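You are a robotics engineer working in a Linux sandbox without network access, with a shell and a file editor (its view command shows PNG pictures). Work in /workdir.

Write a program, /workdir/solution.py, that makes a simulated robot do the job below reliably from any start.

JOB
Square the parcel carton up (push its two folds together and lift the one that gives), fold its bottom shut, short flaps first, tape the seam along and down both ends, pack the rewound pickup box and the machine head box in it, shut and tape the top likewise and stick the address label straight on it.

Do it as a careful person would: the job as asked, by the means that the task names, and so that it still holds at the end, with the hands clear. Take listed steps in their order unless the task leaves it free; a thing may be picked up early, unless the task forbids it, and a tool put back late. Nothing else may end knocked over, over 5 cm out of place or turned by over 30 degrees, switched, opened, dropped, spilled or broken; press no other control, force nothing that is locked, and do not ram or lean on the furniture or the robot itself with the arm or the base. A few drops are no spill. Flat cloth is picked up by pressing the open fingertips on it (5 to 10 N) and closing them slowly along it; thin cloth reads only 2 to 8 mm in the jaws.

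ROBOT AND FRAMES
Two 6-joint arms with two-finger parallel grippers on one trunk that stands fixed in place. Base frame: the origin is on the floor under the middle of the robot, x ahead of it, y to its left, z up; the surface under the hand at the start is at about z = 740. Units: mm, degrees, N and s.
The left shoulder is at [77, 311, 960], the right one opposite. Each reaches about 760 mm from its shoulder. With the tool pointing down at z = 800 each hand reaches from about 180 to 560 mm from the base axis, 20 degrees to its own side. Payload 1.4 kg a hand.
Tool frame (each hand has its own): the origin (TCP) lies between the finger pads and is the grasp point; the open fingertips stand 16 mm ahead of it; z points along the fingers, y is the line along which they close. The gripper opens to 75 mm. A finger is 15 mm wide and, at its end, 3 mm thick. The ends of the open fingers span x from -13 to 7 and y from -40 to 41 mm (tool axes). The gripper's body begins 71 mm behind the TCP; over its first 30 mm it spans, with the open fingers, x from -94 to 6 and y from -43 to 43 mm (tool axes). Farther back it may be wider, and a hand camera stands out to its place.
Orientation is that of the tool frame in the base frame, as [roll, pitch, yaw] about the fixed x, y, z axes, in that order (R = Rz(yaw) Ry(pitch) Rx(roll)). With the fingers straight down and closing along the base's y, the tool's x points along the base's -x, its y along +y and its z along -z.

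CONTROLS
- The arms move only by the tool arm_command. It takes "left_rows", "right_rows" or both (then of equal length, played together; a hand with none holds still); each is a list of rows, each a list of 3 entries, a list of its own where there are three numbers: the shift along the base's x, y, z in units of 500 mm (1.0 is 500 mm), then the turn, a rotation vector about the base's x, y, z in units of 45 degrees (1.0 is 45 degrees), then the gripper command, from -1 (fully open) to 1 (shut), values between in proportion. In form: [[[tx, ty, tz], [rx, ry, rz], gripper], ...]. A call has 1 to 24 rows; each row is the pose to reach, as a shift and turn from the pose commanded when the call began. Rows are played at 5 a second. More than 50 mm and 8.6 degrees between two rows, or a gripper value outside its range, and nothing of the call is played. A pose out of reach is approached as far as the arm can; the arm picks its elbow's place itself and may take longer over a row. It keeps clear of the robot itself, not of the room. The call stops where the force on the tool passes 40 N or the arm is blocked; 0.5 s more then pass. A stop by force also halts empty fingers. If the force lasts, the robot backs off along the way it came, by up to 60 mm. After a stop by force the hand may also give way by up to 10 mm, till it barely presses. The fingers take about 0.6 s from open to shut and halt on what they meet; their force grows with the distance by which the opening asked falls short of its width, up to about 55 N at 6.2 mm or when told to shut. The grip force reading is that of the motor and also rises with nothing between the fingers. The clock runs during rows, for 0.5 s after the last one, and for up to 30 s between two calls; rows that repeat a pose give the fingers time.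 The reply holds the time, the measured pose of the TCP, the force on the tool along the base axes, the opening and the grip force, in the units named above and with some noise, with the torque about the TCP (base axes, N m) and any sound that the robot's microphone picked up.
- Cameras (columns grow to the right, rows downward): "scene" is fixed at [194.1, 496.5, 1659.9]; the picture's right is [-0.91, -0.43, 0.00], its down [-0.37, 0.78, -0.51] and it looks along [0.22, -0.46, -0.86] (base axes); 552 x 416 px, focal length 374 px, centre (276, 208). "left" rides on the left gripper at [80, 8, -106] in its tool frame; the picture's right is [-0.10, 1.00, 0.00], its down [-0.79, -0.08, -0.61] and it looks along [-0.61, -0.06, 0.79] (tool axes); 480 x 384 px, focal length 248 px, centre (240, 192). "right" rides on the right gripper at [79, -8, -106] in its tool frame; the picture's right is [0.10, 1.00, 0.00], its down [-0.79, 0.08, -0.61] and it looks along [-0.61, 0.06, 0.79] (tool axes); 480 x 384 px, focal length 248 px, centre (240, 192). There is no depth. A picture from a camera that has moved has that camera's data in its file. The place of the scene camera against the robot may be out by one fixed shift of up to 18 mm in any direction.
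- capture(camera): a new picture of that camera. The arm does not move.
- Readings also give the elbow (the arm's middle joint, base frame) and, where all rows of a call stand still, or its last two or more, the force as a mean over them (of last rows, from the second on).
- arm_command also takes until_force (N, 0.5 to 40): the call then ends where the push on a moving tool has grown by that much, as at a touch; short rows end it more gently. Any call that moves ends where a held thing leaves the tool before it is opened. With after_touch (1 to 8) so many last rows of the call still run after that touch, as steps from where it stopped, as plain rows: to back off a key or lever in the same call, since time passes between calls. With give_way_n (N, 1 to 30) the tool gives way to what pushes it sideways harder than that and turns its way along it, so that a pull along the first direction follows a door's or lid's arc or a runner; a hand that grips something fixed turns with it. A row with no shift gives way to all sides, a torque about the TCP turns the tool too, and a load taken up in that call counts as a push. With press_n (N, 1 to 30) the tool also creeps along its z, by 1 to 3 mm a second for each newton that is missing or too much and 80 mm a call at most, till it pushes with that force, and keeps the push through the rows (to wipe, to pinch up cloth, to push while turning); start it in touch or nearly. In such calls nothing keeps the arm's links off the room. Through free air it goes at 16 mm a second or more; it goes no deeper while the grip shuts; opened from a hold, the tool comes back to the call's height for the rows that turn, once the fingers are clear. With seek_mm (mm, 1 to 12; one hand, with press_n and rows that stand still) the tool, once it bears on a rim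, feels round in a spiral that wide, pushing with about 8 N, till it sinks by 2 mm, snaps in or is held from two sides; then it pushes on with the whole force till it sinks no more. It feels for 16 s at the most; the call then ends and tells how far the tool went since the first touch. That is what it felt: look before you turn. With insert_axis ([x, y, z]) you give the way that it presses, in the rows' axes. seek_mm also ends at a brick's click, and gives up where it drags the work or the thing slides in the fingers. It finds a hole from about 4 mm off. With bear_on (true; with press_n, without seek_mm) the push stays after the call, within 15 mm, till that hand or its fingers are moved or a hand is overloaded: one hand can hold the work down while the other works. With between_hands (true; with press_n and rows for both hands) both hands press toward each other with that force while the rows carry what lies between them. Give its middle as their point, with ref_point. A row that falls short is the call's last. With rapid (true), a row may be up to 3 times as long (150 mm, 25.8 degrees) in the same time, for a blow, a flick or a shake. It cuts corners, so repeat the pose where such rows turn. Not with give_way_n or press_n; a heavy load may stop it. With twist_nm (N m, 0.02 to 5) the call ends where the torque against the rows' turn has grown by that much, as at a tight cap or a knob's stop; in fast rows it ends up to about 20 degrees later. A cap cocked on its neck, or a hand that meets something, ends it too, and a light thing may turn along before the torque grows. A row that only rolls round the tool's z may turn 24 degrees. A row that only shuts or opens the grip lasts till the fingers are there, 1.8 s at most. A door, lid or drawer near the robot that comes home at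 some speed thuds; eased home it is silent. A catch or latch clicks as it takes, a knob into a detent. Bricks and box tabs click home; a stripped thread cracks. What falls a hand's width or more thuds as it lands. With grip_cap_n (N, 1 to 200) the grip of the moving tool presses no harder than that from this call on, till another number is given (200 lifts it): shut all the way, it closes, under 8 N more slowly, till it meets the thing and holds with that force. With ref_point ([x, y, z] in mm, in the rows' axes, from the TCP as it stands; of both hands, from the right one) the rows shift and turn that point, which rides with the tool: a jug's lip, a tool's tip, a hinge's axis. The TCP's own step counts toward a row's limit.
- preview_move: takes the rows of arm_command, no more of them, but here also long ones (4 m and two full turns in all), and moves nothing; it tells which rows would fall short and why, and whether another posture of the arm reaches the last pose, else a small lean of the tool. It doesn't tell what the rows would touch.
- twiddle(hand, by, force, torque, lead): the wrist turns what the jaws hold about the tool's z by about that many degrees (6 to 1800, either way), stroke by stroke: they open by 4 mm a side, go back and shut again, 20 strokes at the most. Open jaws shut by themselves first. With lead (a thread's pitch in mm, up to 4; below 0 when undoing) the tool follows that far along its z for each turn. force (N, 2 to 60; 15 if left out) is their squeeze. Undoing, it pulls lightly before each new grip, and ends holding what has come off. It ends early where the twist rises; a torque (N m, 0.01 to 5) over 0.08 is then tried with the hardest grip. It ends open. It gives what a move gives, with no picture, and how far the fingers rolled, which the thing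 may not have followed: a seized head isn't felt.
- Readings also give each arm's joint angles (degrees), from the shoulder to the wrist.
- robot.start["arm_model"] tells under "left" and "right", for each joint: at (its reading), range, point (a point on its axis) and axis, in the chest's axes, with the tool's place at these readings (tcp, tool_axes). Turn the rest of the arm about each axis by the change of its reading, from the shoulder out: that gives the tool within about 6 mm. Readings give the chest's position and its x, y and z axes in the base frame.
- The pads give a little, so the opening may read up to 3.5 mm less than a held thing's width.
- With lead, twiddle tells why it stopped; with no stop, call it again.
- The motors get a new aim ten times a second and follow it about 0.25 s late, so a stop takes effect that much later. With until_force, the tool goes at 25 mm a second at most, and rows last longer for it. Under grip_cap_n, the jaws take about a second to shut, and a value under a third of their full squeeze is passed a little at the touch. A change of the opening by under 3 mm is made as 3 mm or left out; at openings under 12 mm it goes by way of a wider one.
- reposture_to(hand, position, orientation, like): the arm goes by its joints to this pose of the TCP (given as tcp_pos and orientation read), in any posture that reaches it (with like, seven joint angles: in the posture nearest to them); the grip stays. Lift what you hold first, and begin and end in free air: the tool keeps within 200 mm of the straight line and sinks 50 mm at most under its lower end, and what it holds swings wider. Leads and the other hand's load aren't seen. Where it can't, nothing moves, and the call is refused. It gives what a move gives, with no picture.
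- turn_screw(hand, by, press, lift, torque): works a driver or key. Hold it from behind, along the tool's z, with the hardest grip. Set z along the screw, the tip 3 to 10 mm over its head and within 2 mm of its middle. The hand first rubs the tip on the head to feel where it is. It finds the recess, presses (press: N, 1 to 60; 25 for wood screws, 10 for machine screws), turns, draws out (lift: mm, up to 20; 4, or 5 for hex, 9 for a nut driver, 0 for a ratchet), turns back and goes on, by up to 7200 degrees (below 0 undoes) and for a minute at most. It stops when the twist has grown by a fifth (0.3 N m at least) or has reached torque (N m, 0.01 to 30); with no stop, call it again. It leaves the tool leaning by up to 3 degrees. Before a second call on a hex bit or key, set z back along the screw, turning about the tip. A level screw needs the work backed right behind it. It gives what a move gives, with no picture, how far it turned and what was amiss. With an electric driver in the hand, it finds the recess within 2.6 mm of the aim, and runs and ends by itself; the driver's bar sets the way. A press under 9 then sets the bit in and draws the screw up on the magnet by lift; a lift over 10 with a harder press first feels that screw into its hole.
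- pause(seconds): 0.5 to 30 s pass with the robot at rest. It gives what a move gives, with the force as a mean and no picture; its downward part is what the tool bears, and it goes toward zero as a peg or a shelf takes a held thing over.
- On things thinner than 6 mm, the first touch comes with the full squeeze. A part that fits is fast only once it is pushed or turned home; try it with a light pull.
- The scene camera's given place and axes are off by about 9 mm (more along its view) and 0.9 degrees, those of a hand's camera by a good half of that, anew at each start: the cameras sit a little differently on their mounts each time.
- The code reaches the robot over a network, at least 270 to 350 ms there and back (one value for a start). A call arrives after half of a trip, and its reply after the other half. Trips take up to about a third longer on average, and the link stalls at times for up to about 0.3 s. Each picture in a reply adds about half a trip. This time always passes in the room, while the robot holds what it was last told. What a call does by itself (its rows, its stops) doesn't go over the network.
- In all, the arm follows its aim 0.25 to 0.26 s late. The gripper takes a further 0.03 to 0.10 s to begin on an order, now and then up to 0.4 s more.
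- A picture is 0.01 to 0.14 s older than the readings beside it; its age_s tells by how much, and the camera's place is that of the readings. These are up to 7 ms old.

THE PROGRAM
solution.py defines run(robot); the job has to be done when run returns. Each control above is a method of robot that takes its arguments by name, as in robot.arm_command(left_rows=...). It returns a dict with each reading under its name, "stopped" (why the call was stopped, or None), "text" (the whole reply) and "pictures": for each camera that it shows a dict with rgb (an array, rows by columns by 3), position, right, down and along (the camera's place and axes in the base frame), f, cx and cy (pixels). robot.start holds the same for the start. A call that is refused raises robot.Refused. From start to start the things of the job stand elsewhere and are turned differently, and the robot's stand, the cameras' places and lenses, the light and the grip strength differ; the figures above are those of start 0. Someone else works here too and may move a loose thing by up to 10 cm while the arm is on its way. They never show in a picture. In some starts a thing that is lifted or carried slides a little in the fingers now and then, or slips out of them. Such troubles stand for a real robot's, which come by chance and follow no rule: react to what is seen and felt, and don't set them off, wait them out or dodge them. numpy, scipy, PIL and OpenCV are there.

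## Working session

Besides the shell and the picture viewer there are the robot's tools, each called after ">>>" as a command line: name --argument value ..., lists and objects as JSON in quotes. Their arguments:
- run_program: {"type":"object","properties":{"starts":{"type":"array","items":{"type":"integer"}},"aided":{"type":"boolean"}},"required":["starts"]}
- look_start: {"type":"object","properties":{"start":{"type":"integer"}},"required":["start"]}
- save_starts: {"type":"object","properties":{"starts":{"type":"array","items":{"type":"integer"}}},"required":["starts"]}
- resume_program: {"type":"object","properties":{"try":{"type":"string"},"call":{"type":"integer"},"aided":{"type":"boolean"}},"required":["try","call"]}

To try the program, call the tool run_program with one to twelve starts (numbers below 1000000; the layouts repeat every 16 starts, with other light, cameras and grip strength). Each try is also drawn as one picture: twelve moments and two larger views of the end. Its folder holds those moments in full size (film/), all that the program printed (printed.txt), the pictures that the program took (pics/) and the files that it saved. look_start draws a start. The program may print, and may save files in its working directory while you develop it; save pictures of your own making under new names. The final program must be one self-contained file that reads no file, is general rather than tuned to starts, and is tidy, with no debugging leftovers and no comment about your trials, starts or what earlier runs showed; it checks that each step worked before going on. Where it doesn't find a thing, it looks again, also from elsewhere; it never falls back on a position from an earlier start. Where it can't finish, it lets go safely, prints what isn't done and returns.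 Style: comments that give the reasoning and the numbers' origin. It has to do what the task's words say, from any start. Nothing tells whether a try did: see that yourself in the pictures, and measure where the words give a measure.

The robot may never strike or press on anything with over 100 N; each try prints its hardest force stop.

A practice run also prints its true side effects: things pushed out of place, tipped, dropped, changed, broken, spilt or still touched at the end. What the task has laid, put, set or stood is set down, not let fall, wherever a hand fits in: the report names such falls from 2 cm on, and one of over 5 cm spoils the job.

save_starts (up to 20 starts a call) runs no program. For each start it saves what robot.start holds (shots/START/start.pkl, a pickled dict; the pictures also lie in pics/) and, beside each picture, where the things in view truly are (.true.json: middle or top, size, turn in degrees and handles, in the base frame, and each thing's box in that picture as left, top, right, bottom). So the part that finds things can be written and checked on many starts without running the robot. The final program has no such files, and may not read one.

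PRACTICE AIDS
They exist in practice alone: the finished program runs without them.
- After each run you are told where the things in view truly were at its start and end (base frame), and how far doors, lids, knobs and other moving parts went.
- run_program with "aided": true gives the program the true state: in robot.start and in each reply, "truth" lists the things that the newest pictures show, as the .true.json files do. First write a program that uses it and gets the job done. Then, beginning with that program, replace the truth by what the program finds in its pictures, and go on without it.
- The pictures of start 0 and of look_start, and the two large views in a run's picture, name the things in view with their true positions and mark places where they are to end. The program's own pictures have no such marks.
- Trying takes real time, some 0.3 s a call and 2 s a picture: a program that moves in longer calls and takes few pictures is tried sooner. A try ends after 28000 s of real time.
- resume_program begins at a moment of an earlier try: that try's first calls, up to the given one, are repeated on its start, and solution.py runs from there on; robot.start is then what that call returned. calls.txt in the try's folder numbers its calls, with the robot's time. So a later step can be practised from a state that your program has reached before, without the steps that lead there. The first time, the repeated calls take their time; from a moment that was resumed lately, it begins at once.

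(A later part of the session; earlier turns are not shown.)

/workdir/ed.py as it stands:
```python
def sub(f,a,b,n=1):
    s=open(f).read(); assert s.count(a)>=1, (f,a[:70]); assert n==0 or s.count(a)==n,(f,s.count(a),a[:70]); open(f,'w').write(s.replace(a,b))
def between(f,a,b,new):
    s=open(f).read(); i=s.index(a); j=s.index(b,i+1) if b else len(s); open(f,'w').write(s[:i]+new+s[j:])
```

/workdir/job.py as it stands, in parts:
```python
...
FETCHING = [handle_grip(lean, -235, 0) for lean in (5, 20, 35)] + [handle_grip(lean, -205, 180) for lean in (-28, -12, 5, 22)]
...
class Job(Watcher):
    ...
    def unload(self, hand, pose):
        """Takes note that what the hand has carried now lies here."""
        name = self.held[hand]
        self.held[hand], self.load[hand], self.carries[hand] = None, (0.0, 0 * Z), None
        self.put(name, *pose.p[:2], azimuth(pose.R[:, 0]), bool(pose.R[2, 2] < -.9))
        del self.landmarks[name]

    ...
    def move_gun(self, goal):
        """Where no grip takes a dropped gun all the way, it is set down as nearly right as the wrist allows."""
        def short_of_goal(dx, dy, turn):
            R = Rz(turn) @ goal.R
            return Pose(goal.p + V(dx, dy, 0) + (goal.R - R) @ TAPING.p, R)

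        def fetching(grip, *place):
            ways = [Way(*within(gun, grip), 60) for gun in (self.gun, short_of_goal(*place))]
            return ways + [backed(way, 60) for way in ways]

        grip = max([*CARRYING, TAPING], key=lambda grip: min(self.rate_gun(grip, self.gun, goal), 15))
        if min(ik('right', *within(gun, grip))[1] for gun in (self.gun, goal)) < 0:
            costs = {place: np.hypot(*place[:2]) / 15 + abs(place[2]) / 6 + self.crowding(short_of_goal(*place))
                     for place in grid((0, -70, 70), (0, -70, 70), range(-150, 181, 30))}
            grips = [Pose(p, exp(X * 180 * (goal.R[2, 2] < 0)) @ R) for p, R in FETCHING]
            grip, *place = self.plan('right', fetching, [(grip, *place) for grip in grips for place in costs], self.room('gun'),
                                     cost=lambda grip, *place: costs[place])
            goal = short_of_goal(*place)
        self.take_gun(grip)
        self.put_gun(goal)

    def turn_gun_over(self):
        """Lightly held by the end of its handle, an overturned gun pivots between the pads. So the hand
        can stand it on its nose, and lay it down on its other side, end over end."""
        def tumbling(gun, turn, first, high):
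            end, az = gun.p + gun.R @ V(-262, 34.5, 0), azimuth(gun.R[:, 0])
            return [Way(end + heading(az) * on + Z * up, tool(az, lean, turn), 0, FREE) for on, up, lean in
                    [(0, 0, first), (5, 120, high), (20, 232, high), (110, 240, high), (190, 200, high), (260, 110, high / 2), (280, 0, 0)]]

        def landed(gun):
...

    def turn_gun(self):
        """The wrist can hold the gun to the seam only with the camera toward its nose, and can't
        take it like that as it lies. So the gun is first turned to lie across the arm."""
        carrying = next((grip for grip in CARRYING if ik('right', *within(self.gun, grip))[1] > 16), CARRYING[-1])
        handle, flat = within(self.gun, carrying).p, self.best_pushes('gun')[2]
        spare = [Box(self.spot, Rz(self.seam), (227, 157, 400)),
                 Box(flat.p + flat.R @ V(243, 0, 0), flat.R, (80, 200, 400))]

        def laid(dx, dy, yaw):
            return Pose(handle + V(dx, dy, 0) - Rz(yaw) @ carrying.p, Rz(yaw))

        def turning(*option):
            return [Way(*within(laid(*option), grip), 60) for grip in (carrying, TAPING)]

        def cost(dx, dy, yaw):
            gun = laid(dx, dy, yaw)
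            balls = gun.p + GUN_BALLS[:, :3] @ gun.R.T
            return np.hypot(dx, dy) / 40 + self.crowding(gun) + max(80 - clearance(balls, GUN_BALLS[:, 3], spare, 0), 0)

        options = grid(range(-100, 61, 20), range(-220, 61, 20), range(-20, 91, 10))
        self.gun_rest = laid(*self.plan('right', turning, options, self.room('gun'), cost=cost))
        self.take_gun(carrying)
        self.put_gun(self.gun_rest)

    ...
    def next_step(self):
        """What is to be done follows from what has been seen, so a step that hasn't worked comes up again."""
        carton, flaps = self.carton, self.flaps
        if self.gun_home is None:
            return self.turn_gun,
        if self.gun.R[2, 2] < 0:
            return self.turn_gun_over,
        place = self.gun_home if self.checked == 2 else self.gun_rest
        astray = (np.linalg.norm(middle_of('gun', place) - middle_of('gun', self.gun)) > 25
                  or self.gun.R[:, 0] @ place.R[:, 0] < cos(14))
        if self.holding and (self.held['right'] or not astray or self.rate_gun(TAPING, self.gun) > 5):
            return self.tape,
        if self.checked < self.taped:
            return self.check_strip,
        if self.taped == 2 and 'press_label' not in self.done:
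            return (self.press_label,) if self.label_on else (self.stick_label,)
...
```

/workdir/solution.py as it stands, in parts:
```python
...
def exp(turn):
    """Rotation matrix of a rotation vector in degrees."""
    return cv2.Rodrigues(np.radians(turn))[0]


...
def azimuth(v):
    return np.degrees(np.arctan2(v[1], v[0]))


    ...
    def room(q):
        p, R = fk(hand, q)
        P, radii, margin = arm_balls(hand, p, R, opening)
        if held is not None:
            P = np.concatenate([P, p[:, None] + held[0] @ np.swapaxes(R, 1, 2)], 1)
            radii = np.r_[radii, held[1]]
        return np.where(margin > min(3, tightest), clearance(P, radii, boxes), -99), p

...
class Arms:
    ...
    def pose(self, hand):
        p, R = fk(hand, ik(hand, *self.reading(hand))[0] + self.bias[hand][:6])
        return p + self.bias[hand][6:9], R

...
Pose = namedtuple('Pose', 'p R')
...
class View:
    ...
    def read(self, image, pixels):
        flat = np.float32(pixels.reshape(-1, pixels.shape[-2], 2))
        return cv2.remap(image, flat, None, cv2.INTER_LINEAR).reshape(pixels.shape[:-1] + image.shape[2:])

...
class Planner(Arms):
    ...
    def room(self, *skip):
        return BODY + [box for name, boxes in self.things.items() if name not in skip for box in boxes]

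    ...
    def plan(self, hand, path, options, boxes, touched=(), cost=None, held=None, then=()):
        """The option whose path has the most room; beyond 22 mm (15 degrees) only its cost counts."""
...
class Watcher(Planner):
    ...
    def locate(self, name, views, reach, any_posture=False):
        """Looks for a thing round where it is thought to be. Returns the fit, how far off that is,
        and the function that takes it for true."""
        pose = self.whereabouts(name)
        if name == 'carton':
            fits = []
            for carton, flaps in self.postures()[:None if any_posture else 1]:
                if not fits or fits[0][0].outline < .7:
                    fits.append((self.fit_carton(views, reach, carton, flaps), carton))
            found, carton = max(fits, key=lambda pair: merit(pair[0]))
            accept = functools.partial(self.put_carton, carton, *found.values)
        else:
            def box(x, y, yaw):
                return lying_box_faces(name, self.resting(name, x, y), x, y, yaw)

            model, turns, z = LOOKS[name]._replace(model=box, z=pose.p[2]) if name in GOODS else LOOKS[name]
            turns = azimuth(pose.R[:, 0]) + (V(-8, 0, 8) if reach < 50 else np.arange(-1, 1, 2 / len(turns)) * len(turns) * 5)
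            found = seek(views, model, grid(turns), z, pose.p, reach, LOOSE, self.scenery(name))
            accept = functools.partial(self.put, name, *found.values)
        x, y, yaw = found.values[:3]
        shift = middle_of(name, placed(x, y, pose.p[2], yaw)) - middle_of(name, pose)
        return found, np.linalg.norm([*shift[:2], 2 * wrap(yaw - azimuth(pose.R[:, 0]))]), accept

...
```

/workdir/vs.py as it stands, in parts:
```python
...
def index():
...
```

```bash
cd /workdir && export OMP_NUM_THREADS=1 && for f in core eyes watch job; do cp $f.py old/${f}24over.py; done && for f in core eyes watch; do cp old/${f}23a.py $f.py; done && python - <<'EOF'
from ed import *
s=open('job.py').read()
a=s.index('    def turn_gun_over(self):'); b=s.index('    def turn_gun(self):')
s=s[:a]+s[b:]
def rep(x,y):
    global s
    assert s.count(x)==1,x
    s=s.replace(x,y)
rep("""        if self.gun.R[2, 2] < 0:
            return self.turn_gun_over,
""","")
rep("azimuth(pose.R[:, 0]), bool(pose.R[2, 2] < -.9))","azimuth(pose.R[:, 0]))")
rep("""            grips = [Pose(p, exp(X * 180 * (goal.R[2, 2] < 0)) @ R) for p, R in FETCHING]
            grip, *place = self.plan('right', fetching, [(grip, *place) for grip in grips for place in costs], self.room('gun'),
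""","""            grip, *place = self.plan('right', fetching, [(grip, *place) for grip in FETCHING for place in costs], self.room('gun'),
""")
open('job.py','w').write(s)
EOF
python build.py; diff old/solution_b.py solution.py; python -c "import solution; print('ok')"; grep -n "    def lay_strip" -A95 job.py
```

```text
2826 lines
undefined attrs {'R', 'foot', 'c', 'skew'}
undefined names set()
1507a1508,1509
> # For a gun that lies anyhow; with the fingers' fins toward its nose the hand has to keep off the plate.
> FETCHING = [handle_grip(lean, -235, 0) for lean in (5, 20, 35)] + [handle_grip(lean, -205, 180) for lean in (-28, -12, 5, 22)]
2198a2201,2205
>     def crowding(self, gun):
>         """How far the gun, lying so, would be too near to other things or to the table's edge."""
>         balls = gun.p + GUN_BALLS[:, :3] @ gun.R.T
>         return max(20 - clearance(balls, GUN_BALLS[:, 3], self.room('gun'), 0), 0) * 2 + max(self.edge + 15 - balls[:, 0].min(), 0)
> 
2200c2207,2223
<         self.take_gun(max([*CARRYING, TAPING], key=lambda grip: min(self.rate_gun(grip, self.gun, goal), 15)))
---
>         """Where no grip takes a dropped gun all the way, it is set down as nearly right as the wrist allows."""
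>         def short_of_goal(dx, dy, turn):
>             R = Rz(turn) @ goal.R
>             return Pose(goal.p + V(dx, dy, 0) + (goal.R - R) @ TAPING.p, R)
> 
>         def fetching(grip, *place):
>             ways = [Way(*within(gun, grip), 60) for gun in (self.gun, short_of_goal(*place))]
>             return ways + [backed(way, 60) for way in ways]
> 
>         grip = max([*CARRYING, TAPING], key=lambda grip: min(self.rate_gun(grip, self.gun, goal), 15))
>         if min(ik('right', *within(gun, grip))[1] for gun in (self.gun, goal)) < 0:
>             costs = {place: np.hypot(*place[:2]) / 15 + abs(place[2]) / 6 + self.crowding(short_of_goal(*place))
>                      for place in grid((0, -70, 70), (0, -70, 70), range(-150, 181, 30))}
>             grip, *place = self.plan('right', fetching, [(grip, *place) for grip in FETCHING for place in costs], self.room('gun'),
>                                      cost=lambda grip, *place: costs[place])
>             goal = short_of_goal(*place)
>         self.take_gun(grip)
2220,2222c2243
<             return (np.hypot(dx, dy) / 40 + max(20 - clearance(balls, GUN_BALLS[:, 3], self.room('gun'), 0), 0) * 2
<                     + max(80 - clearance(balls, GUN_BALLS[:, 3], spare, 0), 0)
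<                     + max(self.edge + 15 - balls[0, 0], 0))
---
>             return np.hypot(dx, dy) / 40 + self.crowding(gun) + max(80 - clearance(balls, GUN_BALLS[:, 3], spare, 0), 0)
2338a2360,2366
>         def cost(along, off, az, tilt, roll):
>             """Far out, the arm is too soft to bear down with all 16 N, and the carton would slide away from the roller."""
>             way = pressing(along, off, az, tilt, roll)[1]
>             J = jacobian('left', ik('left', way.p, way.R)[0])
>             give = np.linalg.norm(J[:3] @ (J.T @ wrench(t * 6 - Z * 16, way.R @ TIP) / STIFFNESS))
>             return along / 10 + tilt / 20 + 2 * max(14 - 16 * self.stretch / give, 0)
> 
2341c2369
<                            [carton.block(CARD)], lambda along, off, az, tilt, roll: along / 8 + tilt / 20, then=ahead)
---
>                            [carton.block(CARD)], cost, then=ahead)
ok
833:    def lay_strip(self):
834-        """Up the right end, along the seam and down the left end, while the left hand holds the carton.
835-        The tape sticks under 5 N, and tears if the roller skips some 30 mm."""
836-        self.look_at('carton', 'left')
837-        carton, t = self.carton, self.carton.R[:, 0]
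838-        side, end = cross(Z, t), HALF[0] + CARD / 2 + ROLLER
839-        aim = Z * self.sag
840-
841-        def at(along, up, tilt, force=0 * Z):
842-            gun = taping(carton, along, up, tilt)
843-            return self.gun_way(Pose(gun.p + aim, gun.R), force)
844-
845-        def place():
846-            return (self.held_gun().p - aim - carton.top(0, 0)) @ carton.R
847-
848-        def roll(*ways, astray=32):
849-            stopped = self.against('right', ways)
850-            self.note('roll', place(), self.exerted('right', -self.hold.p @ self.hold.R) @ carton.R)
851-            wanted = within(Pose(*self.want['right'][:2]), inverse(self.hold)).p
852-            if stopped or np.linalg.norm(self.held_gun().p - wanted) > astray or np.linalg.norm(aim) > 50:
853-                raise Trouble('the roller has left the seam')
854-
855-        def align():
856-            aside = self.tape_aside(self.held_gun())
857-            if aside is not None:
858-                aim[:] -= side * ((aside + aim) @ side)
859-
860-        self.go('right', at(-end - 30, -55, 80))
861-        align()
862-        self.sounds = []
863-        roll(at(-end - 15, -55, 80))
864-        roll(at(-end, -55, 80), at(-end, -55, 80, t * 6.5))
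865-        wall = t * (place()[0] + end)
866-        aim += wall
867-        roll(at(-end, -32, 80, t * 6.5 + Z))
868-        self.heard('snap')  # half way down a wall the tape may break off and start anew, on the bottom strip's end
869-        roll(at(-end, -18, 80, t * 6.5 + Z))
870-        if not self.heard('rip'):
871-            raise Trouble('the tape does not stick')
872-        # The roller may bear down only once it is over the corner.
873-        roll(at(-end, -8, 79, t * 5 + Z), at(-end, 3, 78, t * 3 + Z), astray=55)
874-        while place()[0] < -end + 11:
875-            roll(at(-end + 6, ROLLER + 2, 76, t * 2), at(-end + 12, ROLLER + 1, 75, t * 1.5), astray=55)
876-            aim += (t + Z) * 3 * (place()[0] < -end + 11)
877-        roll(at(-end + 15, ROLLER, 74, t - Z * 2), at(-end + 15, ROLLER, 74, t - Z * 6))
878-        aim += Z * (place()[2] - ROLLER) - wall * .7
879-        self.sag = np.clip(aim[2], -20, 20)  # the gun may have tipped in the jaws
880-        roll(at(-75, ROLLER, 72, t - Z * 5.5), at(-40, ROLLER, 70, t - Z * 5.5))
881-        if not self.heard('rip'):
882-            raise Trouble('the tape does not stick')
883-        align()
884-
885-        # The tape now holds the flaps, and the left hand makes way: it holds the carton down beside the seam.
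886-        self.seam_held = True
887-        ahead = [at(along, up, tilt, force) for along, up, tilt, force in
888-                 [(-40, ROLLER, 70, -Z * 5), (20, ROLLER, 60, -Z * 5), (70, ROLLER, 48, -Z * 5), (100, ROLLER, 42, -Z * 4),
889-                  (end + 6, ROLLER, 41, t - Z * 4), (end, -55, 37, -t * 6), (end + 30, -58, 70, 0 * Z)]]
890-        guns = [box for way in ahead for box in gun_boxes(within(Pose(*way[:2]), inverse(self.hold)))]
891-
892-        def pressing(along, off, az, tilt, roll):
893-            return [at_tip(carton.top(along, -off, up), tool(az, tilt, roll), -Z * 16 * (not up)) for up in (30, 0)]
894-
895-        def cost(along, off, az, tilt, roll):
896-            """Far out, the arm is too soft to bear down with all 16 N, and the carton would slide away from the roller."""
897-            way = pressing(along, off, az, tilt, roll)[1]
898-            J = jacobian('left', ik('left', way.p, way.R)[0])
899-            give = np.linalg.norm(J[:3] @ (J.T @ wrench(t * 6 - Z * 16, way.R @ TIP) / STIFFNESS))
900-            return along / 10 + tilt / 20 + 2 * max(14 - 16 * self.stretch / give, 0)
901-
902-        options = grid((0, 25, 50), (58,), range(-135, -59, 15), (35, 45, 55, 65), range(-120, 61, 30))
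903-        option = self.plan('left', pressing, options, self.room('carton') + guns + grown(self.arm('right', *ahead), 8),
904-                           [carton.block(CARD)], cost, then=ahead)
905-        above, press = pressing(*option)
906-        self.move('left', Way(push=FREE))
907-        self.move('left', raised(self.want['left'], 30), step=15)
908-        self.go('left', above)
909-        self.move('left', press._replace(push=FREE), press, step=10)
910-        self.note('held down')
911-
912-        roll(*[at(along, ROLLER, tilt, t - Z * 5.5) for along, tilt in [(0, 64), (40, 55), (75, 47)]])
913-        roll(at(90, ROLLER, 43, t - Z * 4))
914-        # The far corner is felt for: there the roller drops, on an arc about the wrist. Pressed to
915-        # the wall before it touches, it would swing back up on that arc.
916-        aim += Z * (place()[2] - ROLLER)
917-        for along in np.arange(97, end + 30, 6):
918-            roll(*[at(along, ROLLER, 41, t - Z * 4)] * 2, astray=55)
919-            if place()[2] < ROLLER - 6:
920-                break
921-        aim += t * (along - 2 - (end - ROLLER))
922-        roll(at(end + 10, -13, 39), at(end - 2, -13, 38))
923-        for newtons in 1.5, 3, 6:
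924-            roll(at(end - 2 * (newtons < 2), -13, 37, -t * newtons))
925-            aim += t * (place()[0] - end) - Z * max(place()[2] + 13, 0)
926-        roll(at(end, -32, 37, -t * 6 - Z))
927-        torn = self.heard('snap')
928-        roll(at(end, -44, 37, -t * 6 - Z), at(end, -52, 37, -t * 6), at(end, -52, 37, -t * 6))
```

```bash
cd /workdir && export OMP_NUM_THREADS=1 && grep -n "^def ik" -A32 solution.py && grep -n "    def plan" -A28 solution.py && cp solution.py old/solution_c.py
```

```text
116:def ik(hand, p, R):
117-    """Joint angles, least margin to a limit (degrees) and points along the links; takes stacks."""
118-    W = p - R @ HAND - BASE[hand]
119-    a = np.arctan2(W[..., 1], W[..., 0])
120-    ca, sa = np.cos(a), np.sin(a)
121-
122-    def in_plane(v):
123-        return ca * v[..., 0] + sa * v[..., 1], ca * v[..., 1] - sa * v[..., 0], v[..., 2]
124-
125-    def point(r, z):
126-        return BASE[hand] + np.stack([(20 + r) * ca, (20 + r) * sa, z], -1)
127-
128-    zx, zy, zz = in_plane(R[..., 2])
129-    xx, xy, xz = in_plane(R[..., 0])
130-    yaw, pitch = np.arcsin(np.clip(zy, -1, 1)), np.arctan2(-zz, zx)
131-    cp, sp = np.cos(pitch), np.sin(pitch)
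132-    roll = np.arctan2(np.cos(yaw) * xy - np.sin(yaw) * (xx * cp - xz * sp), -xx * sp - xz * cp)
133-    r, z = np.hypot(W[..., 0], W[..., 1]) - 20 - WRIST * cp, W[..., 2] + WRIST * sp
134-    d = np.hypot(r, z)
135-    bend = np.arccos(np.clip((d * d - UPPER ** 2 - FORE ** 2) / (2 * UPPER * FORE), -1, 1))
136-    j2 = np.arctan2(r, z) - np.arctan2(FORE * np.sin(bend), UPPER + FORE * np.cos(bend))
137-    j3 = bend + np.radians(CRANK)
138-    q = np.degrees(np.stack([a, j2, j3, pitch + np.pi / 2 - j2 - j3, yaw, roll], -1))
139-    margin = np.minimum(np.minimum(q - Q_MIN, Q_MAX - q).min(-1), (UPPER + FORE - d) / 2)
140-    elbow, wrist, last = point(UPPER * np.sin(j2), UPPER * np.cos(j2)), point(r, z), W + BASE[hand]
141-    motor = last + 55 * np.stack([sp * ca, sp * sa, cp], -1)
142-    links = np.stack([elbow, .67 * elbow + .33 * wrist, .33 * elbow + .67 * wrist, wrist, last, motor], -2)
143-    return q, margin, links
144-
145-
146-def fk(hand, q):
147-    """TCP and axes at these joint angles; takes stacks."""
148-    a, j2, j3, j4, yaw, roll = np.moveaxis(q, -1, 0)[..., None]
1008:    def plan(self, hand, path, options, boxes, touched=(), cost=None, held=None, then=()):
1009-        """The option whose path has the most room; beyond 22 mm (15 degrees) only its cost counts."""
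1010-        score = self.rate(hand, [path(*option) for option in options], boxes, touched, held)
1011-        merit = (np.minimum(score, 22) + .02 * np.minimum(score, 50) + 3 * np.minimum(score - 4, 0)
1012-                 - [cost(*option) if cost else 0 for option in options])
1013-        if self.setbacks > 1:  # what has failed twice is tried a little differently
1014-            merit += np.random.default_rng(self.setbacks).normal(0, 1.5, len(options))
1015-        ranked = np.argsort(-merit)[:8]
1016-        best = next((i for i in ranked if score[i] > -6 and self.reaches(hand, path(*options[i]), then)), ranked[0])
1017-        insist(hand, score[best], path.__name__)
1018-        return options[best]
1019-
1020-    def route(self, hand, way, boxes):
1021-        ways = self.want[hand], fill(self.want[hand], way)
1022-        return find_route(hand, *[ik(hand, w.p, w.R)[0] for w in ways], max(w.opening for w in ways), boxes, self.carries[hand])
1023-
1024-    def go(self, hand, way):
1025-        """Through free air, round everything that is known."""
1026-        way = fill(self.want[hand], way)
1027-        for _ in range(3):
1028-            route = self.route(hand, way, self.room() + self.arm(OTHER[hand]))
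1029-            if route is None:
1030-                break
1031-            route = np.vstack([route[1:-1:2], route[-1:]])
1032-            if not self.play({hand: [Way(p, R, way.opening, FREE) for p, R in zip(*fk(hand, route))]}):
1033-                if hand in self.adrift:
1034-                    self.set_command(hand, *self.sent[hand])
1035-                return
1036-        raise Trouble(f'the {hand} hand finds no free way')
```

>>> run_program --starts '[212,213,209,220,210,214,215,216,217,218,221,223]'

```text
start 212: the program ran to its end; ended at 1351 s after 628 calls; force stops 0; side effects: none; picture: runs/106_start212/film.png
truly, at the start (base frame, mm): parcel carton middle [458.0, -96.0, 742.0], turned -78.0 degrees; rewound pickup box middle [414.0, 144.0, 772.0], turned 111.0 degrees; parcel carton inside top [414.0, -105.0, 818.0], turned -78.0 degrees; machine head box middle [498.0, 176.0, 769.0], turned 111.0 degrees; address label middle [401.0, 305.0, 827.0], turned 21.0 degrees; parcel carton left bottom flap middle [368.0, -79.0, 748.0], turned to 0.0 degrees (shut 90.0, open 0.0); parcel carton front bottom flap middle [371.0, -114.0, 742.0], turned to 0.0 degrees (shut 90.0, open 0.0); parcel carton left wall middle [451.0, -61.0, 748.0], turned to 2.0 degrees (shut 90.0, open 0.0); parcel carton back bottom flap middle [402.0, -261.0, 751.0], turned to 0.0 degrees (shut 90.0, open 0.0); label feeder middle [392.0, 329.0, 789.0], turned 21.0 degrees; parcel carton back wall middle [488.0, -242.0, 751.0], turned to 178.0 degrees (shut 90.0, open 0.0); parcel carton left top flap middle [534.0, -44.0, 748.0], turned to 0.0 degrees (shut 90.0, open 0.0); parcel carton front top flap middle [545.0, -78.0, 742.0],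 turned to 0.0 degrees (shut 90.0, open 0.0); parcel carton back top flap middle [575.0, -224.0, 751.0], turned to 0.0 degrees (shut 90.0, open 0.0); olive work board middle [425.0, 242.0, 746.0], turned 21.0 degrees; red tape gun middle [441.0, -420.0, 769.0], turned -7.0 degrees
truly, at the end (base frame, mm): address label middle [319.0, -120.0, 845.0], turned -146.0 degrees; red tape gun middle [441.0, -420.0, 769.0], turned -7.0 degrees; parcel carton right wall middle [422.0, -222.0, 792.0], turned to 89.7 degrees (shut 90.0, open 0.0); label feeder middle [392.0, 329.0, 789.0], turned 21.0 degrees; parcel carton right top flap middle [400.0, -190.0, 839.0], turned to 89.7 degrees (shut 90.0, open 0.0); parcel carton back wall middle [295.0, -175.0, 792.0], turned to 90.3 degrees (shut 90.0, open 0.0); parcel carton back top flap middle [327.0, -153.0, 843.0], turned to 90.0 degrees (shut 90.0, open 0.0); olive work board middle [425.0, 242.0, 746.0], turned 21.0 degrees; parcel carton front top flap middle [390.0, -108.0, 843.0], turned to 90.0 degrees (shut 90.0, open 0.0); polishing cloth middle [497.0, -730.0, 758.0], its own corners [[430.0, -666.0, 741.0], [402.0, -746.0, 763.0], [552.0, -726.0, 741.0], [521.0, -624.0, 741.0]], 25% lying open; parcel carton left top flap middle [316.0, -70.0, 839.0], turned to 89.7 degrees (shut 90.0, open 0.0); parcel carton left wall middle [294.0, -39.0, 792.0], turned to 89.7 degrees (shut 90.0, open 0.0)
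truly, parts that move: parcel carton left bottom flap turns from 90 (shut) to 0 (open) degrees: 0 at the start, 0 to 132.7 on the way, 89.7 at the end; parcel carton front bottom flap turns from 90 (shut) to 0 (open) degrees: 0 at the start, -1.4 to 90.3 on the way, 90 at the end; parcel carton left wall turns from 90 (shut) to 0 (open) degrees: 2 at the start, 2 to 135 on the way, 89.7 at the end; parcel carton back bottom flap turns from 90 (shut) to 0 (open) degrees: 0 at the start, -14.8 to 90.3 on the way, 90 at the end; parcel carton back wall turns from 90 (shut) to 0 (open) degrees: 178 at the start, 45 to 178 on the way, 90.3 at the end; parcel carton left top flap turns from 90 (shut) to 0 (open) degrees: 0 at the start, 0 to 127.7 on the way, 89.7 at the end; parcel carton front top flap turns from 90 (shut) to 0 (open) degrees: 0 at the start, -18.7 to 90.3 on the way, 90 at the end; parcel carton back top flap turns from 90 (shut) to 0 (open) degrees: 0 at the start, -6 to 90.3 on the way, 90 at the end
54 s: turn gun
84 s: square up
    Trouble: a fingertip has slipped over its fold
155 s: regroup
174 s: square up
253 s: stand up
303 s: flare far
330 s: fold short left
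359 s: fold short right
388 s: shut
475 s: tape
594 s: check strip
619 s: swing
648 s: roll over
688 s: stand up
732 s: flare far
758 s: pack
809 s: pack
843 s: pack
897 s: fold short left
925 s: fold short right
958 s: shut
1043 s: tape
1161 s: check strip
1186 s: stick label
1252 s: press label
1326 s: move gun
The parcel is packed, taped and labelled.

start 213: the program ran to its end; ended at 1787 s after 832 calls; force stops 0; side effects: none; picture: runs/106_start213/film.png
truly, at the start (base frame, mm): rewound pickup box middle [504.0, 95.0, 772.0], turned 162.0 degrees; parcel carton inside top [418.0, -137.0, 818.0], turned -86.0 degrees; machine head box middle [531.0, 181.0, 769.0], turned 162.0 degrees; address label middle [370.0, 186.0, 827.0], turned 72.0 degrees; parcel carton left bottom flap middle [375.0, -105.0, 748.0], turned to 0.0 degrees (shut 90.0, open 0.0); parcel carton front bottom flap middle [374.0, -141.0, 742.0], turned to 0.0 degrees (shut 90.0, open 0.0); parcel carton back bottom flap middle [386.0, -290.0, 751.0], turned to 0.0 degrees (shut 90.0, open 0.0); parcel carton left wall middle [460.0, -99.0, 748.0], turned to 2.0 degrees (shut 90.0, open 0.0); parcel carton back wall middle [474.0, -283.0, 751.0], turned to 178.0 degrees (shut 90.0, open 0.0); label feeder middle [345.0, 194.0, 789.0], turned 72.0 degrees; parcel carton left top flap middle [545.0, -92.0, 748.0], turned to 0.0 degrees (shut 90.0, open 0.0); parcel carton front top flap middle [551.0, -127.0, 742.0], turned to 0.0 degrees (shut 90.0, open 0.0); parcel carton back top flap middle [563.0, -276.0, 751.0], turned to 0.0 degrees (shut 90.0, open 0.0); olive work board middle [434.0, 165.0, 746.0], turned 72.0 degrees
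truly, at the end (base frame, mm): parcel carton middle [429.0, -86.0, 792.0], turned -52.0 degrees; address label middle [419.0, 109.0, 752.0], turned 135.0 degrees; parcel carton back top flap middle [338.0, -158.0, 843.0], turned to 90.1 degrees (shut 90.0, open 0.0); parcel carton back wall middle [308.0, -182.0, 792.0], turned to 90.3 degrees (shut 90.0, open 0.0); parcel carton right top flap middle [414.0, -192.0, 839.0], turned to 89.8 degrees (shut 90.0, open 0.0); parcel carton right wall middle [437.0, -222.0, 792.0], turned to 89.7 degrees (shut 90.0, open 0.0); parcel carton front top flap middle [399.0, -110.0, 843.0], turned to 90.1 degrees (shut 90.0, open 0.0); parcel carton left top flap middle [323.0, -76.0, 839.0], turned to 89.8 degrees (shut 90.0, open 0.0); label feeder middle [344.0, 194.0, 789.0], turned 72.0 degrees; parcel carton left wall middle [299.0, -46.0, 792.0], turned to 89.7 degrees (shut 90.0, open 0.0); olive work board middle [433.0, 165.0, 746.0], turned 72.0 degrees; red tape gun middle [407.0, -639.0, 769.0], turned 19.0 degrees
truly, parts that move: parcel carton left bottom flap turns from 90 (shut) to 0 (open) degrees: 0 at the start, -0.7 to 131.9 on the way, 89.7 at the end; parcel carton front bottom flap turns from 90 (shut) to 0 (open) degrees: 0 at the start, -1.5 to 90.3 on the way, 90 at the end; parcel carton back bottom flap turns from 90 (shut) to 0 (open) degrees: 0 at the start, -24.8 to 90.3 on the way, 90 at the end; parcel carton left wall turns from 90 (shut) to 0 (open) degrees: 2 at the start, 2 to 135 on the way, 89.7 at the end; parcel carton back wall turns from 90 (shut) to 0 (open) degrees: 178 at the start, 45 to 178 on the way, 90.3 at the end; parcel carton left top flap turns from 90 (shut) to 0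 (open) degrees: 0 at the start, 0 to 131.5 on the way, 89.8 at the end; parcel carton front top flap turns from 90 (shut) to 0 (open) degrees: 0 at the start, -11.6 to 90.3 on the way, 90.1 at the end; parcel carton back top flap turns from 90 (shut) to 0 (open) degrees: 0 at the start, -5.4 to 90.3 on the way, 90.1 at the end
62 s: turn gun
90 s: square up
217 s: stand up
268 s: flare far
297 s: fold short left
328 s: fold short right
357 s: shut
447 s: tape
572 s: check strip
598 s: swing
627 s: roll over
669 s: stand up
715 s: flare far
742 s: pack
775 s: pack
827 s: pack
    Moved: the machine head box has been moved
840 s: pack
    Moved: the machine head box has been moved
852 s: pack
906 s: pack
    Trouble: the machine head box is not seen
918 s: regroup
943 s: pack
995 s: fold short left
1024 s: fold short right
1054 s: shut
1139 s: tape
1265 s: check strip
1292 s: stick label
1365 s: press label
    Trouble: the label is not found
1436 s: regroup
1452 s: press label
    Trouble: the label is not found
1513 s: regroup
1529 s: press label
    Trouble: the label is not found
1594 s: regroup
1608 s: press label
    Trouble: the label is not found
1677 s: regroup
1691 s: press label
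    Trouble: the label is not found
1761 s: regroup
Giving up: press_label does not succeed
Not done: sticking the label on; putting the tape gun back

start 209: the program ran to its end; ended at 1453 s after 656 calls; force stops 0; side effects: none; picture: runs/106_start209/film.png
truly, at the start (base frame, mm): rewound pickup box middle [526.0, 109.0, 772.0], turned -144.0 degrees; parcel carton inside top [356.0, -224.0, 818.0], turned -83.0 degrees; machine head box middle [473.0, 182.0, 769.0], turned -144.0 degrees; address label middle [374.0, 55.0, 827.0], turned 126.0 degrees; parcel carton left wall middle [395.0, -184.0, 748.0], turned to 2.0 degrees (shut 90.0, open 0.0); parcel carton left bottom flap middle [311.0, -195.0, 748.0], turned to 0.0 degrees (shut 90.0, open 0.0); parcel carton front bottom flap middle [312.0, -230.0, 742.0], turned to 0.0 degrees (shut 90.0, open 0.0); parcel carton left top flap middle [480.0, -173.0, 748.0], turned to 0.0 degrees (shut 90.0, open 0.0); parcel carton front top flap middle [488.0, -207.0, 742.0], turned to 0.0 degrees (shut 90.0, open 0.0); parcel carton back wall middle [419.0, -367.0, 751.0], turned to 178.0 degrees (shut 90.0, open 0.0); parcel carton back bottom flap middle [331.0, -379.0, 751.0], turned to 0.0 degrees (shut 90.0, open 0.0); parcel carton back top flap middle [507.0, -356.0, 751.0], turned to 0.0 degrees (shut 90.0, open 0.0); label feeder middle [353.0, 40.0, 789.0], turned 126.0 degrees; olive work board middle [428.0, 94.0, 746.0], turned 126.0 degrees; carton leaflet middle [738.0, -289.0, 873.0], turned -91.0 degrees; red tape gun middle [429.0, -627.0, 769.0], turned 23.0 degrees
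truly, at the end (base frame, mm): parcel carton middle [420.0, -207.0, 792.0], turned -62.0 degrees; address label middle [389.0, -243.0, 845.0], turned -151.0 degrees; red tape gun middle [427.0, -629.0, 769.0], turned 23.0 degrees; polishing cloth middle [446.0, -880.0, 758.0], its own corners [[380.0, -816.0, 741.0], [351.0, -896.0, 763.0], [502.0, -876.0, 741.0], [471.0, -774.0, 741.0]], 25% lying open; label feeder middle [344.0, 51.0, 789.0], turned 121.0 degrees; parcel carton right wall middle [404.0, -342.0, 792.0], turned to 89.6 degrees (shut 90.0, open 0.0); olive work board middle [428.0, 94.0, 746.0], turned 126.0 degrees; parcel carton right top flap middle [386.0, -308.0, 839.0], turned to 89.7 degrees (shut 90.0, open 0.0); parcel carton back wall middle [285.0, -279.0, 792.0], turned to 90.4 degrees (shut 90.0, open 0.0); parcel carton back top flap middle [318.0, -261.0, 843.0], turned to 89.8 degrees (shut 90.0, open 0.0); parcel carton back bottom flap middle [318.0, -261.0, 742.0], turned to 90.0 degrees (shut 90.0, open 0.0); parcel carton front top flap middle [386.0, -224.0, 843.0], turned to 89.9 degrees (shut 90.0, open 0.0)
truly, parts that move: parcel carton left wall turns from 90 (shut) to 0 (open) degrees: 2 at the start, 2 to 135 on the way, 89.6 at the end; parcel carton left bottom flap turns from 90 (shut) to 0 (open) degrees: 0 at the start, 0 to 136.9 on the way, 89.7 at the end; parcel carton front bottom flap turns from 90 (shut) to 0 (open) degrees: 0 at the start, -1.5 to 90.3 on the way, 90 at the end; parcel carton left top flap turns from 90 (shut) to 0 (open) degrees: 0 at the start, 0 to 130.3 on the way, 89.7 at the end; parcel carton front top flap turns from 90 (shut) to 0 (open) degrees: 0 at the start, -17 to 90.3 on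 the way, 89.9 at the end; parcel carton back wall turns from 90 (shut) to 0 (open) degrees: 178 at the start, 45 to 178 on the way, 90.4 at the end; parcel carton back bottom flap turns from 90 (shut) to 0 (open) degrees: 0 at the start, -36.2 to 90.3 on the way, 90 at the end; parcel carton back top flap turns from 90 (shut) to 0 (open) degrees: 0 at the start, -3.7 to 90.3 on the way, 89.8 at the end
57 s: turn gun
84 s: square up
200 s: stand up
255 s: flare far
283 s: fold short left
315 s: fold short right
348 s: shut
440 s: tape
561 s: check strip
588 s: swing
621 s: roll over
663 s: stand up
710 s: flare far
759 s: pack
803 s: pack
862 s: pack
900 s: pack
    Moved: the machine head box has been moved
919 s: pack
966 s: fold short left
994 s: fold short right
1024 s: bring to spot
1048 s: shut
1132 s: tape
1255 s: check strip
1280 s: stick label
1348 s: press label
1427 s: move gun
The parcel is packed, taped and labelled.

start 220: the program ran to its end; ended at 1941 s after 894 calls; force stops 0; side effects: none; picture: runs/106_start220/film.png
truly, at the start (base frame, mm): rewound pickup box middle [421.0, -23.0, 772.0], turned 131.0 degrees; parcel carton inside top [343.0, -240.0, 818.0], turned -90.0 degrees; machine head box middle [490.0, 36.0, 769.0], turned 131.0 degrees; address label middle [354.0, 124.0, 827.0], turned 41.0 degrees; parcel carton left bottom flap middle [303.0, -205.0, 748.0], turned to 0.0 degrees (shut 90.0, open 0.0); parcel carton front bottom flap middle [299.0, -240.0, 742.0], turned to 0.0 degrees (shut 90.0, open 0.0); parcel carton left wall middle [388.0, -205.0, 748.0], turned to 2.0 degrees (shut 90.0, open 0.0); parcel carton back bottom flap middle [299.0, -390.0, 751.0], turned to 0.0 degrees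 (shut 90.0, open 0.0); parcel carton back wall middle [388.0, -390.0, 751.0], turned to 178.0 degrees (shut 90.0, open 0.0); label feeder middle [337.0, 143.0, 789.0], turned 41.0 degrees; parcel carton left top flap middle [473.0, -205.0, 748.0], turned to 0.0 degrees (shut 90.0, open 0.0); parcel carton front top flap middle [477.0, -240.0, 742.0], turned to 0.0 degrees (shut 90.0, open 0.0); parcel carton back top flap middle [477.0, -390.0, 751.0], turned to 0.0 degrees (shut 90.0, open 0.0); olive work board middle [398.0, 73.0, 746.0], turned 41.0 degrees
truly, at the end (base frame, mm): parcel carton middle [439.0, -212.0, 792.0], turned -58.0 degrees; address label middle [352.0, -267.0, 845.0], turned 32.0 degrees; red tape gun middle [426.0, -630.0, 769.0], turned 0.0 degrees; label feeder middle [338.0, 144.0, 789.0], turned 41.0 degrees; polishing cloth middle [446.0, -880.0, 758.0], its own corners [[380.0, -816.0, 741.0], [351.0, -896.0, 763.0], [502.0, -876.0, 741.0], [471.0, -774.0, 741.0]], 25% lying open; parcel carton right wall middle [434.0, -348.0, 792.0], turned to 89.6 degrees (shut 90.0, open 0.0); olive work board middle [398.0, 73.0, 746.0], turned 41.0 degrees; parcel carton right top flap middle [413.0, -315.0, 839.0], turned to 89.7 degrees (shut 90.0, open 0.0); parcel carton back wall middle [310.0, -294.0, 792.0], turned to 90.4 degrees (shut 90.0, open 0.0); parcel carton back top flap middle [342.0, -274.0, 843.0], turned to 89.8 degrees (shut 90.0, open 0.0); parcel carton front top flap middle [407.0, -232.0, 843.0], turned to 90.0 degrees (shut 90.0, open 0.0)
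truly, parts that move: parcel carton left bottom flap turns from 90 (shut) to 0 (open) degrees: 0 at the start, 0 to 132 on the way, 89.7 at the end; parcel carton front bottom flap turns from 90 (shut) to 0 (open) degrees: 0 at the start, -21.3 to 90.3 on the way, 90 at the end; parcel carton left wall turns from 90 (shut) to 0 (open) degrees: 2 at the start, 2 to 135 on the way, 89.6 at the end; parcel carton back bottom flap turns from 90 (shut) to 0 (open) degrees: 0 at the start, -15.3 to 90.3 on the way, 90 at the end; parcel carton back wall turns from 90 (shut) to 0 (open) degrees: 178 at the start, 45 to 178 on the way, 90.4 at the end; parcel carton left top flap turns from 90 (shut) to 0 (open) degrees: 0 at the start, 0 to 130.1 on the way, 89.7 at the end; parcel carton front top flap turns from 90 (shut) to 0 (open) degrees: 0 at the start, -13 to 90.3 on the way, 90 at the end; parcel carton back top flap turns from 90 (shut) to 0 (open) degrees: 0 at the start, -20.7 to 90.3 on the way, 89.8 at the end
57 s: turn gun
85 s: square up
    Trouble: stopped in row 3 (left hand): the arm was blocked (hand on something outside); the commanded pose is now the measured one
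208 s: regroup
228 s: square up
    Trouble: stopped in row 4 (left hand): the arm was blocked (hand on something outside); the commanded pose is now the measured one
330 s: regroup
349 s: square up
    Trouble: stopped in row 4 (left hand): the arm was blocked (hand on something outside); the commanded pose is now the measured one
476 s: regroup
499 s: square up
649 s: stand up
701 s: flare far
733 s: flare near
765 s: fold short left
795 s: fold short right
829 s: shut
916 s: tape
1042 s: check strip
1071 s: swing
1102 s: swing
1131 s: roll over
1178 s: stand up
1216 s: flare far
1249 s: bring to spot
1269 s: flare near
1298 s: pack
1353 s: pack
1409 s: fold short left
1437 s: fold short right
1470 s: shut
1559 s: tape
1684 s: check strip
1714 s: stick label
1835 s: press label
1912 s: move gun
The parcel is packed, taped and labelled.

start 210: the program ran to its end; ended at 1686 s after 780 calls; force stops 0; side effects: none; picture: runs/106_start210/film.png
truly, at the start (base frame, mm): rewound pickup box middle [447.0, 72.0, 772.0], turned 86.0 degrees; parcel carton inside top [395.0, -196.0, 818.0], turned -125.0 degrees; machine head box middle [537.0, 66.0, 769.0], turned 86.0 degrees; address label middle [502.0, 223.0, 827.0], turned -4.0 degrees; parcel carton back bottom flap middle [273.0, -294.0, 751.0], turned to 0.0 degrees (shut 90.0, open 0.0); parcel carton front bottom flap middle [359.0, -170.0, 742.0], turned to 0.0 degrees (shut 90.0, open 0.0); parcel carton left bottom flap middle [382.0, -144.0, 748.0], turned to 0.0 degrees (shut 90.0, open 0.0); parcel carton back wall middle [346.0, -344.0, 751.0], turned to 178.0 degrees (shut 90.0, open 0.0); parcel carton left wall middle [451.0, -192.0, 748.0], turned to 2.0 degrees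 (shut 90.0, open 0.0); parcel carton back top flap middle [419.0, -395.0, 751.0], turned to 0.0 degrees (shut 90.0, open 0.0); parcel carton front top flap middle [504.0, -272.0, 742.0], turned to 0.0 degrees (shut 90.0, open 0.0); parcel carton left top flap middle [521.0, -241.0, 748.0], turned to 0.0 degrees (shut 90.0, open 0.0); label feeder middle [504.0, 249.0, 789.0], turned -4.0 degrees; red tape gun middle [392.0, -568.0, 769.0], turned -11.0 degrees; olive work board middle [498.0, 157.0, 746.0], turned -4.0 degrees; carton leaflet middle [742.0, -201.0, 873.0], turned -94.0 degrees
truly, at the end (base frame, mm): parcel carton middle [425.0, -139.0, 792.0], turned -58.0 degrees; address label middle [323.0, -164.0, 845.0], turned -149.0 degrees; red tape gun middle [391.0, -569.0, 769.0], turned -11.0 degrees; parcel carton left top flap middle [321.0, -117.0, 839.0], turned to 89.7 degrees (shut 90.0, open 0.0); parcel carton back top flap middle [327.0, -200.0, 843.0], turned to 90.0 degrees (shut 90.0, open 0.0); parcel carton front top flap middle [392.0, -159.0, 843.0], turned to 90.0 degrees (shut 90.0, open 0.0); parcel carton left wall middle [301.0, -85.0, 792.0], turned to 89.7 degrees (shut 90.0, open 0.0); polishing cloth middle [446.0, -830.0, 758.0], its own corners [[380.0, -766.0, 741.0], [351.0, -846.0, 763.0], [502.0, -826.0, 741.0], [471.0, -724.0, 741.0]], 25% lying open; parcel carton back wall middle [295.0, -220.0, 792.0], turned to 90.3 degrees (shut 90.0, open 0.0); parcel carton right top flap middle [398.0, -242.0, 839.0], turned to 89.7 degrees (shut 90.0, open 0.0)
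truly, parts that move: parcel carton back bottom flap turns from 90 (shut) to 0 (open) degrees: 0 at the start, -31.9 to 90.3 on the way, 90 at the end; parcel carton front bottom flap turns from 90 (shut) to 0 (open) degrees: 0 at the start, -1.5 to 90.3 on the way, 90 at the end; parcel carton left bottom flap turns from 90 (shut) to 0 (open) degrees: 0 at the start, -0.1 to 130.9 on the way, 89.7 at the end; parcel carton back wall turns from 90 (shut) to 0 (open) degrees: 178 at the start, 45 to 178 on the way, 90.3 at the end; parcel carton left wall turns from 90 (shut) to 0 (open) degrees: 2 at the start, 2 to 135 on the way, 89.7 at the end; parcel carton back top flap turns from 90 (shut) to 0 (open) degrees: 0 at the start, -18.5 to 90.3 on the way, 90 at the end; parcel carton front top flap turns from 90 (shut) to 0 (open) degrees: 0 at the start, -14.1 to 90.3 on the way, 90 at the end; parcel carton left top flap turns from 90 (shut) to 0 (open) degrees: 0 at the start, -0.7 to 128.6 on the way, 89.7 at the end
64 s: turn gun
96 s: square up
    Trouble: the carton has not opened
204 s: regroup
224 s: square up
    Trouble: a fingertip has slipped over its fold
324 s: regroup
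347 s: square up
456 s: square up
518 s: stand up
569 s: flare far
600 s: fold short left
630 s: fold short right
663 s: shut
750 s: tape
869 s: check strip
894 s: swing
925 s: roll over
963 s: stand up
1012 s: flare far
1046 s: bring to spot
1068 s: flare near
1094 s: pack
1145 s: pack
1194 s: fold short left
1222 s: fold short right
1254 s: shut
1338 s: tape
1456 s: check strip
1480 s: stick label
1541 s: press label
1656 s: move gun
The parcel is packed, taped and labelled.

start 214: the program ran to its end; ended at 1232 s after 580 calls; force stops 0; side effects: none; picture: runs/106_start214/film.png
truly, at the start (base frame, mm): parcel carton middle [381.0, -53.0, 742.0], turned -95.0 degrees; rewound pickup box middle [420.0, 296.0, 772.0], turned 6.0 degrees; parcel carton inside top [337.0, -49.0, 818.0], turned -95.0 degrees; machine head box middle [429.0, 206.0, 769.0], turned 6.0 degrees; address label middle [579.0, 266.0, 827.0], turned -84.0 degrees; parcel carton front bottom flap middle [293.0, -46.0, 742.0], turned to 0.0 degrees (shut 90.0, open 0.0); parcel carton left bottom flap middle [300.0, -11.0, 748.0], turned to 0.0 degrees (shut 90.0, open 0.0); parcel carton back bottom flap middle [280.0, -195.0, 751.0], turned to 0.0 degrees (shut 90.0, open 0.0); parcel carton left wall middle [384.0, -18.0, 748.0], turned to 2.0 degrees (shut 90.0, open 0.0); parcel carton back wall middle [369.0, -202.0, 751.0], turned to 178.0 degrees (shut 90.0, open 0.0); parcel carton front top flap middle [470.0, -60.0, 742.0], turned to 0.0 degrees (shut 90.0, open 0.0); parcel carton left top flap middle [469.0, -25.0, 748.0], turned to 0.0 degrees (shut 90.0, open 0.0); parcel carton back top flap middle [457.0, -210.0, 751.0], turned to 0.0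 degrees (shut 90.0, open 0.0); olive work board middle [512.0, 260.0, 746.0], turned -84.0 degrees; label feeder middle [605.0, 269.0, 789.0], turned -84.0 degrees; carton leaflet middle [691.0, -92.0, 873.0], turned -88.0 degrees
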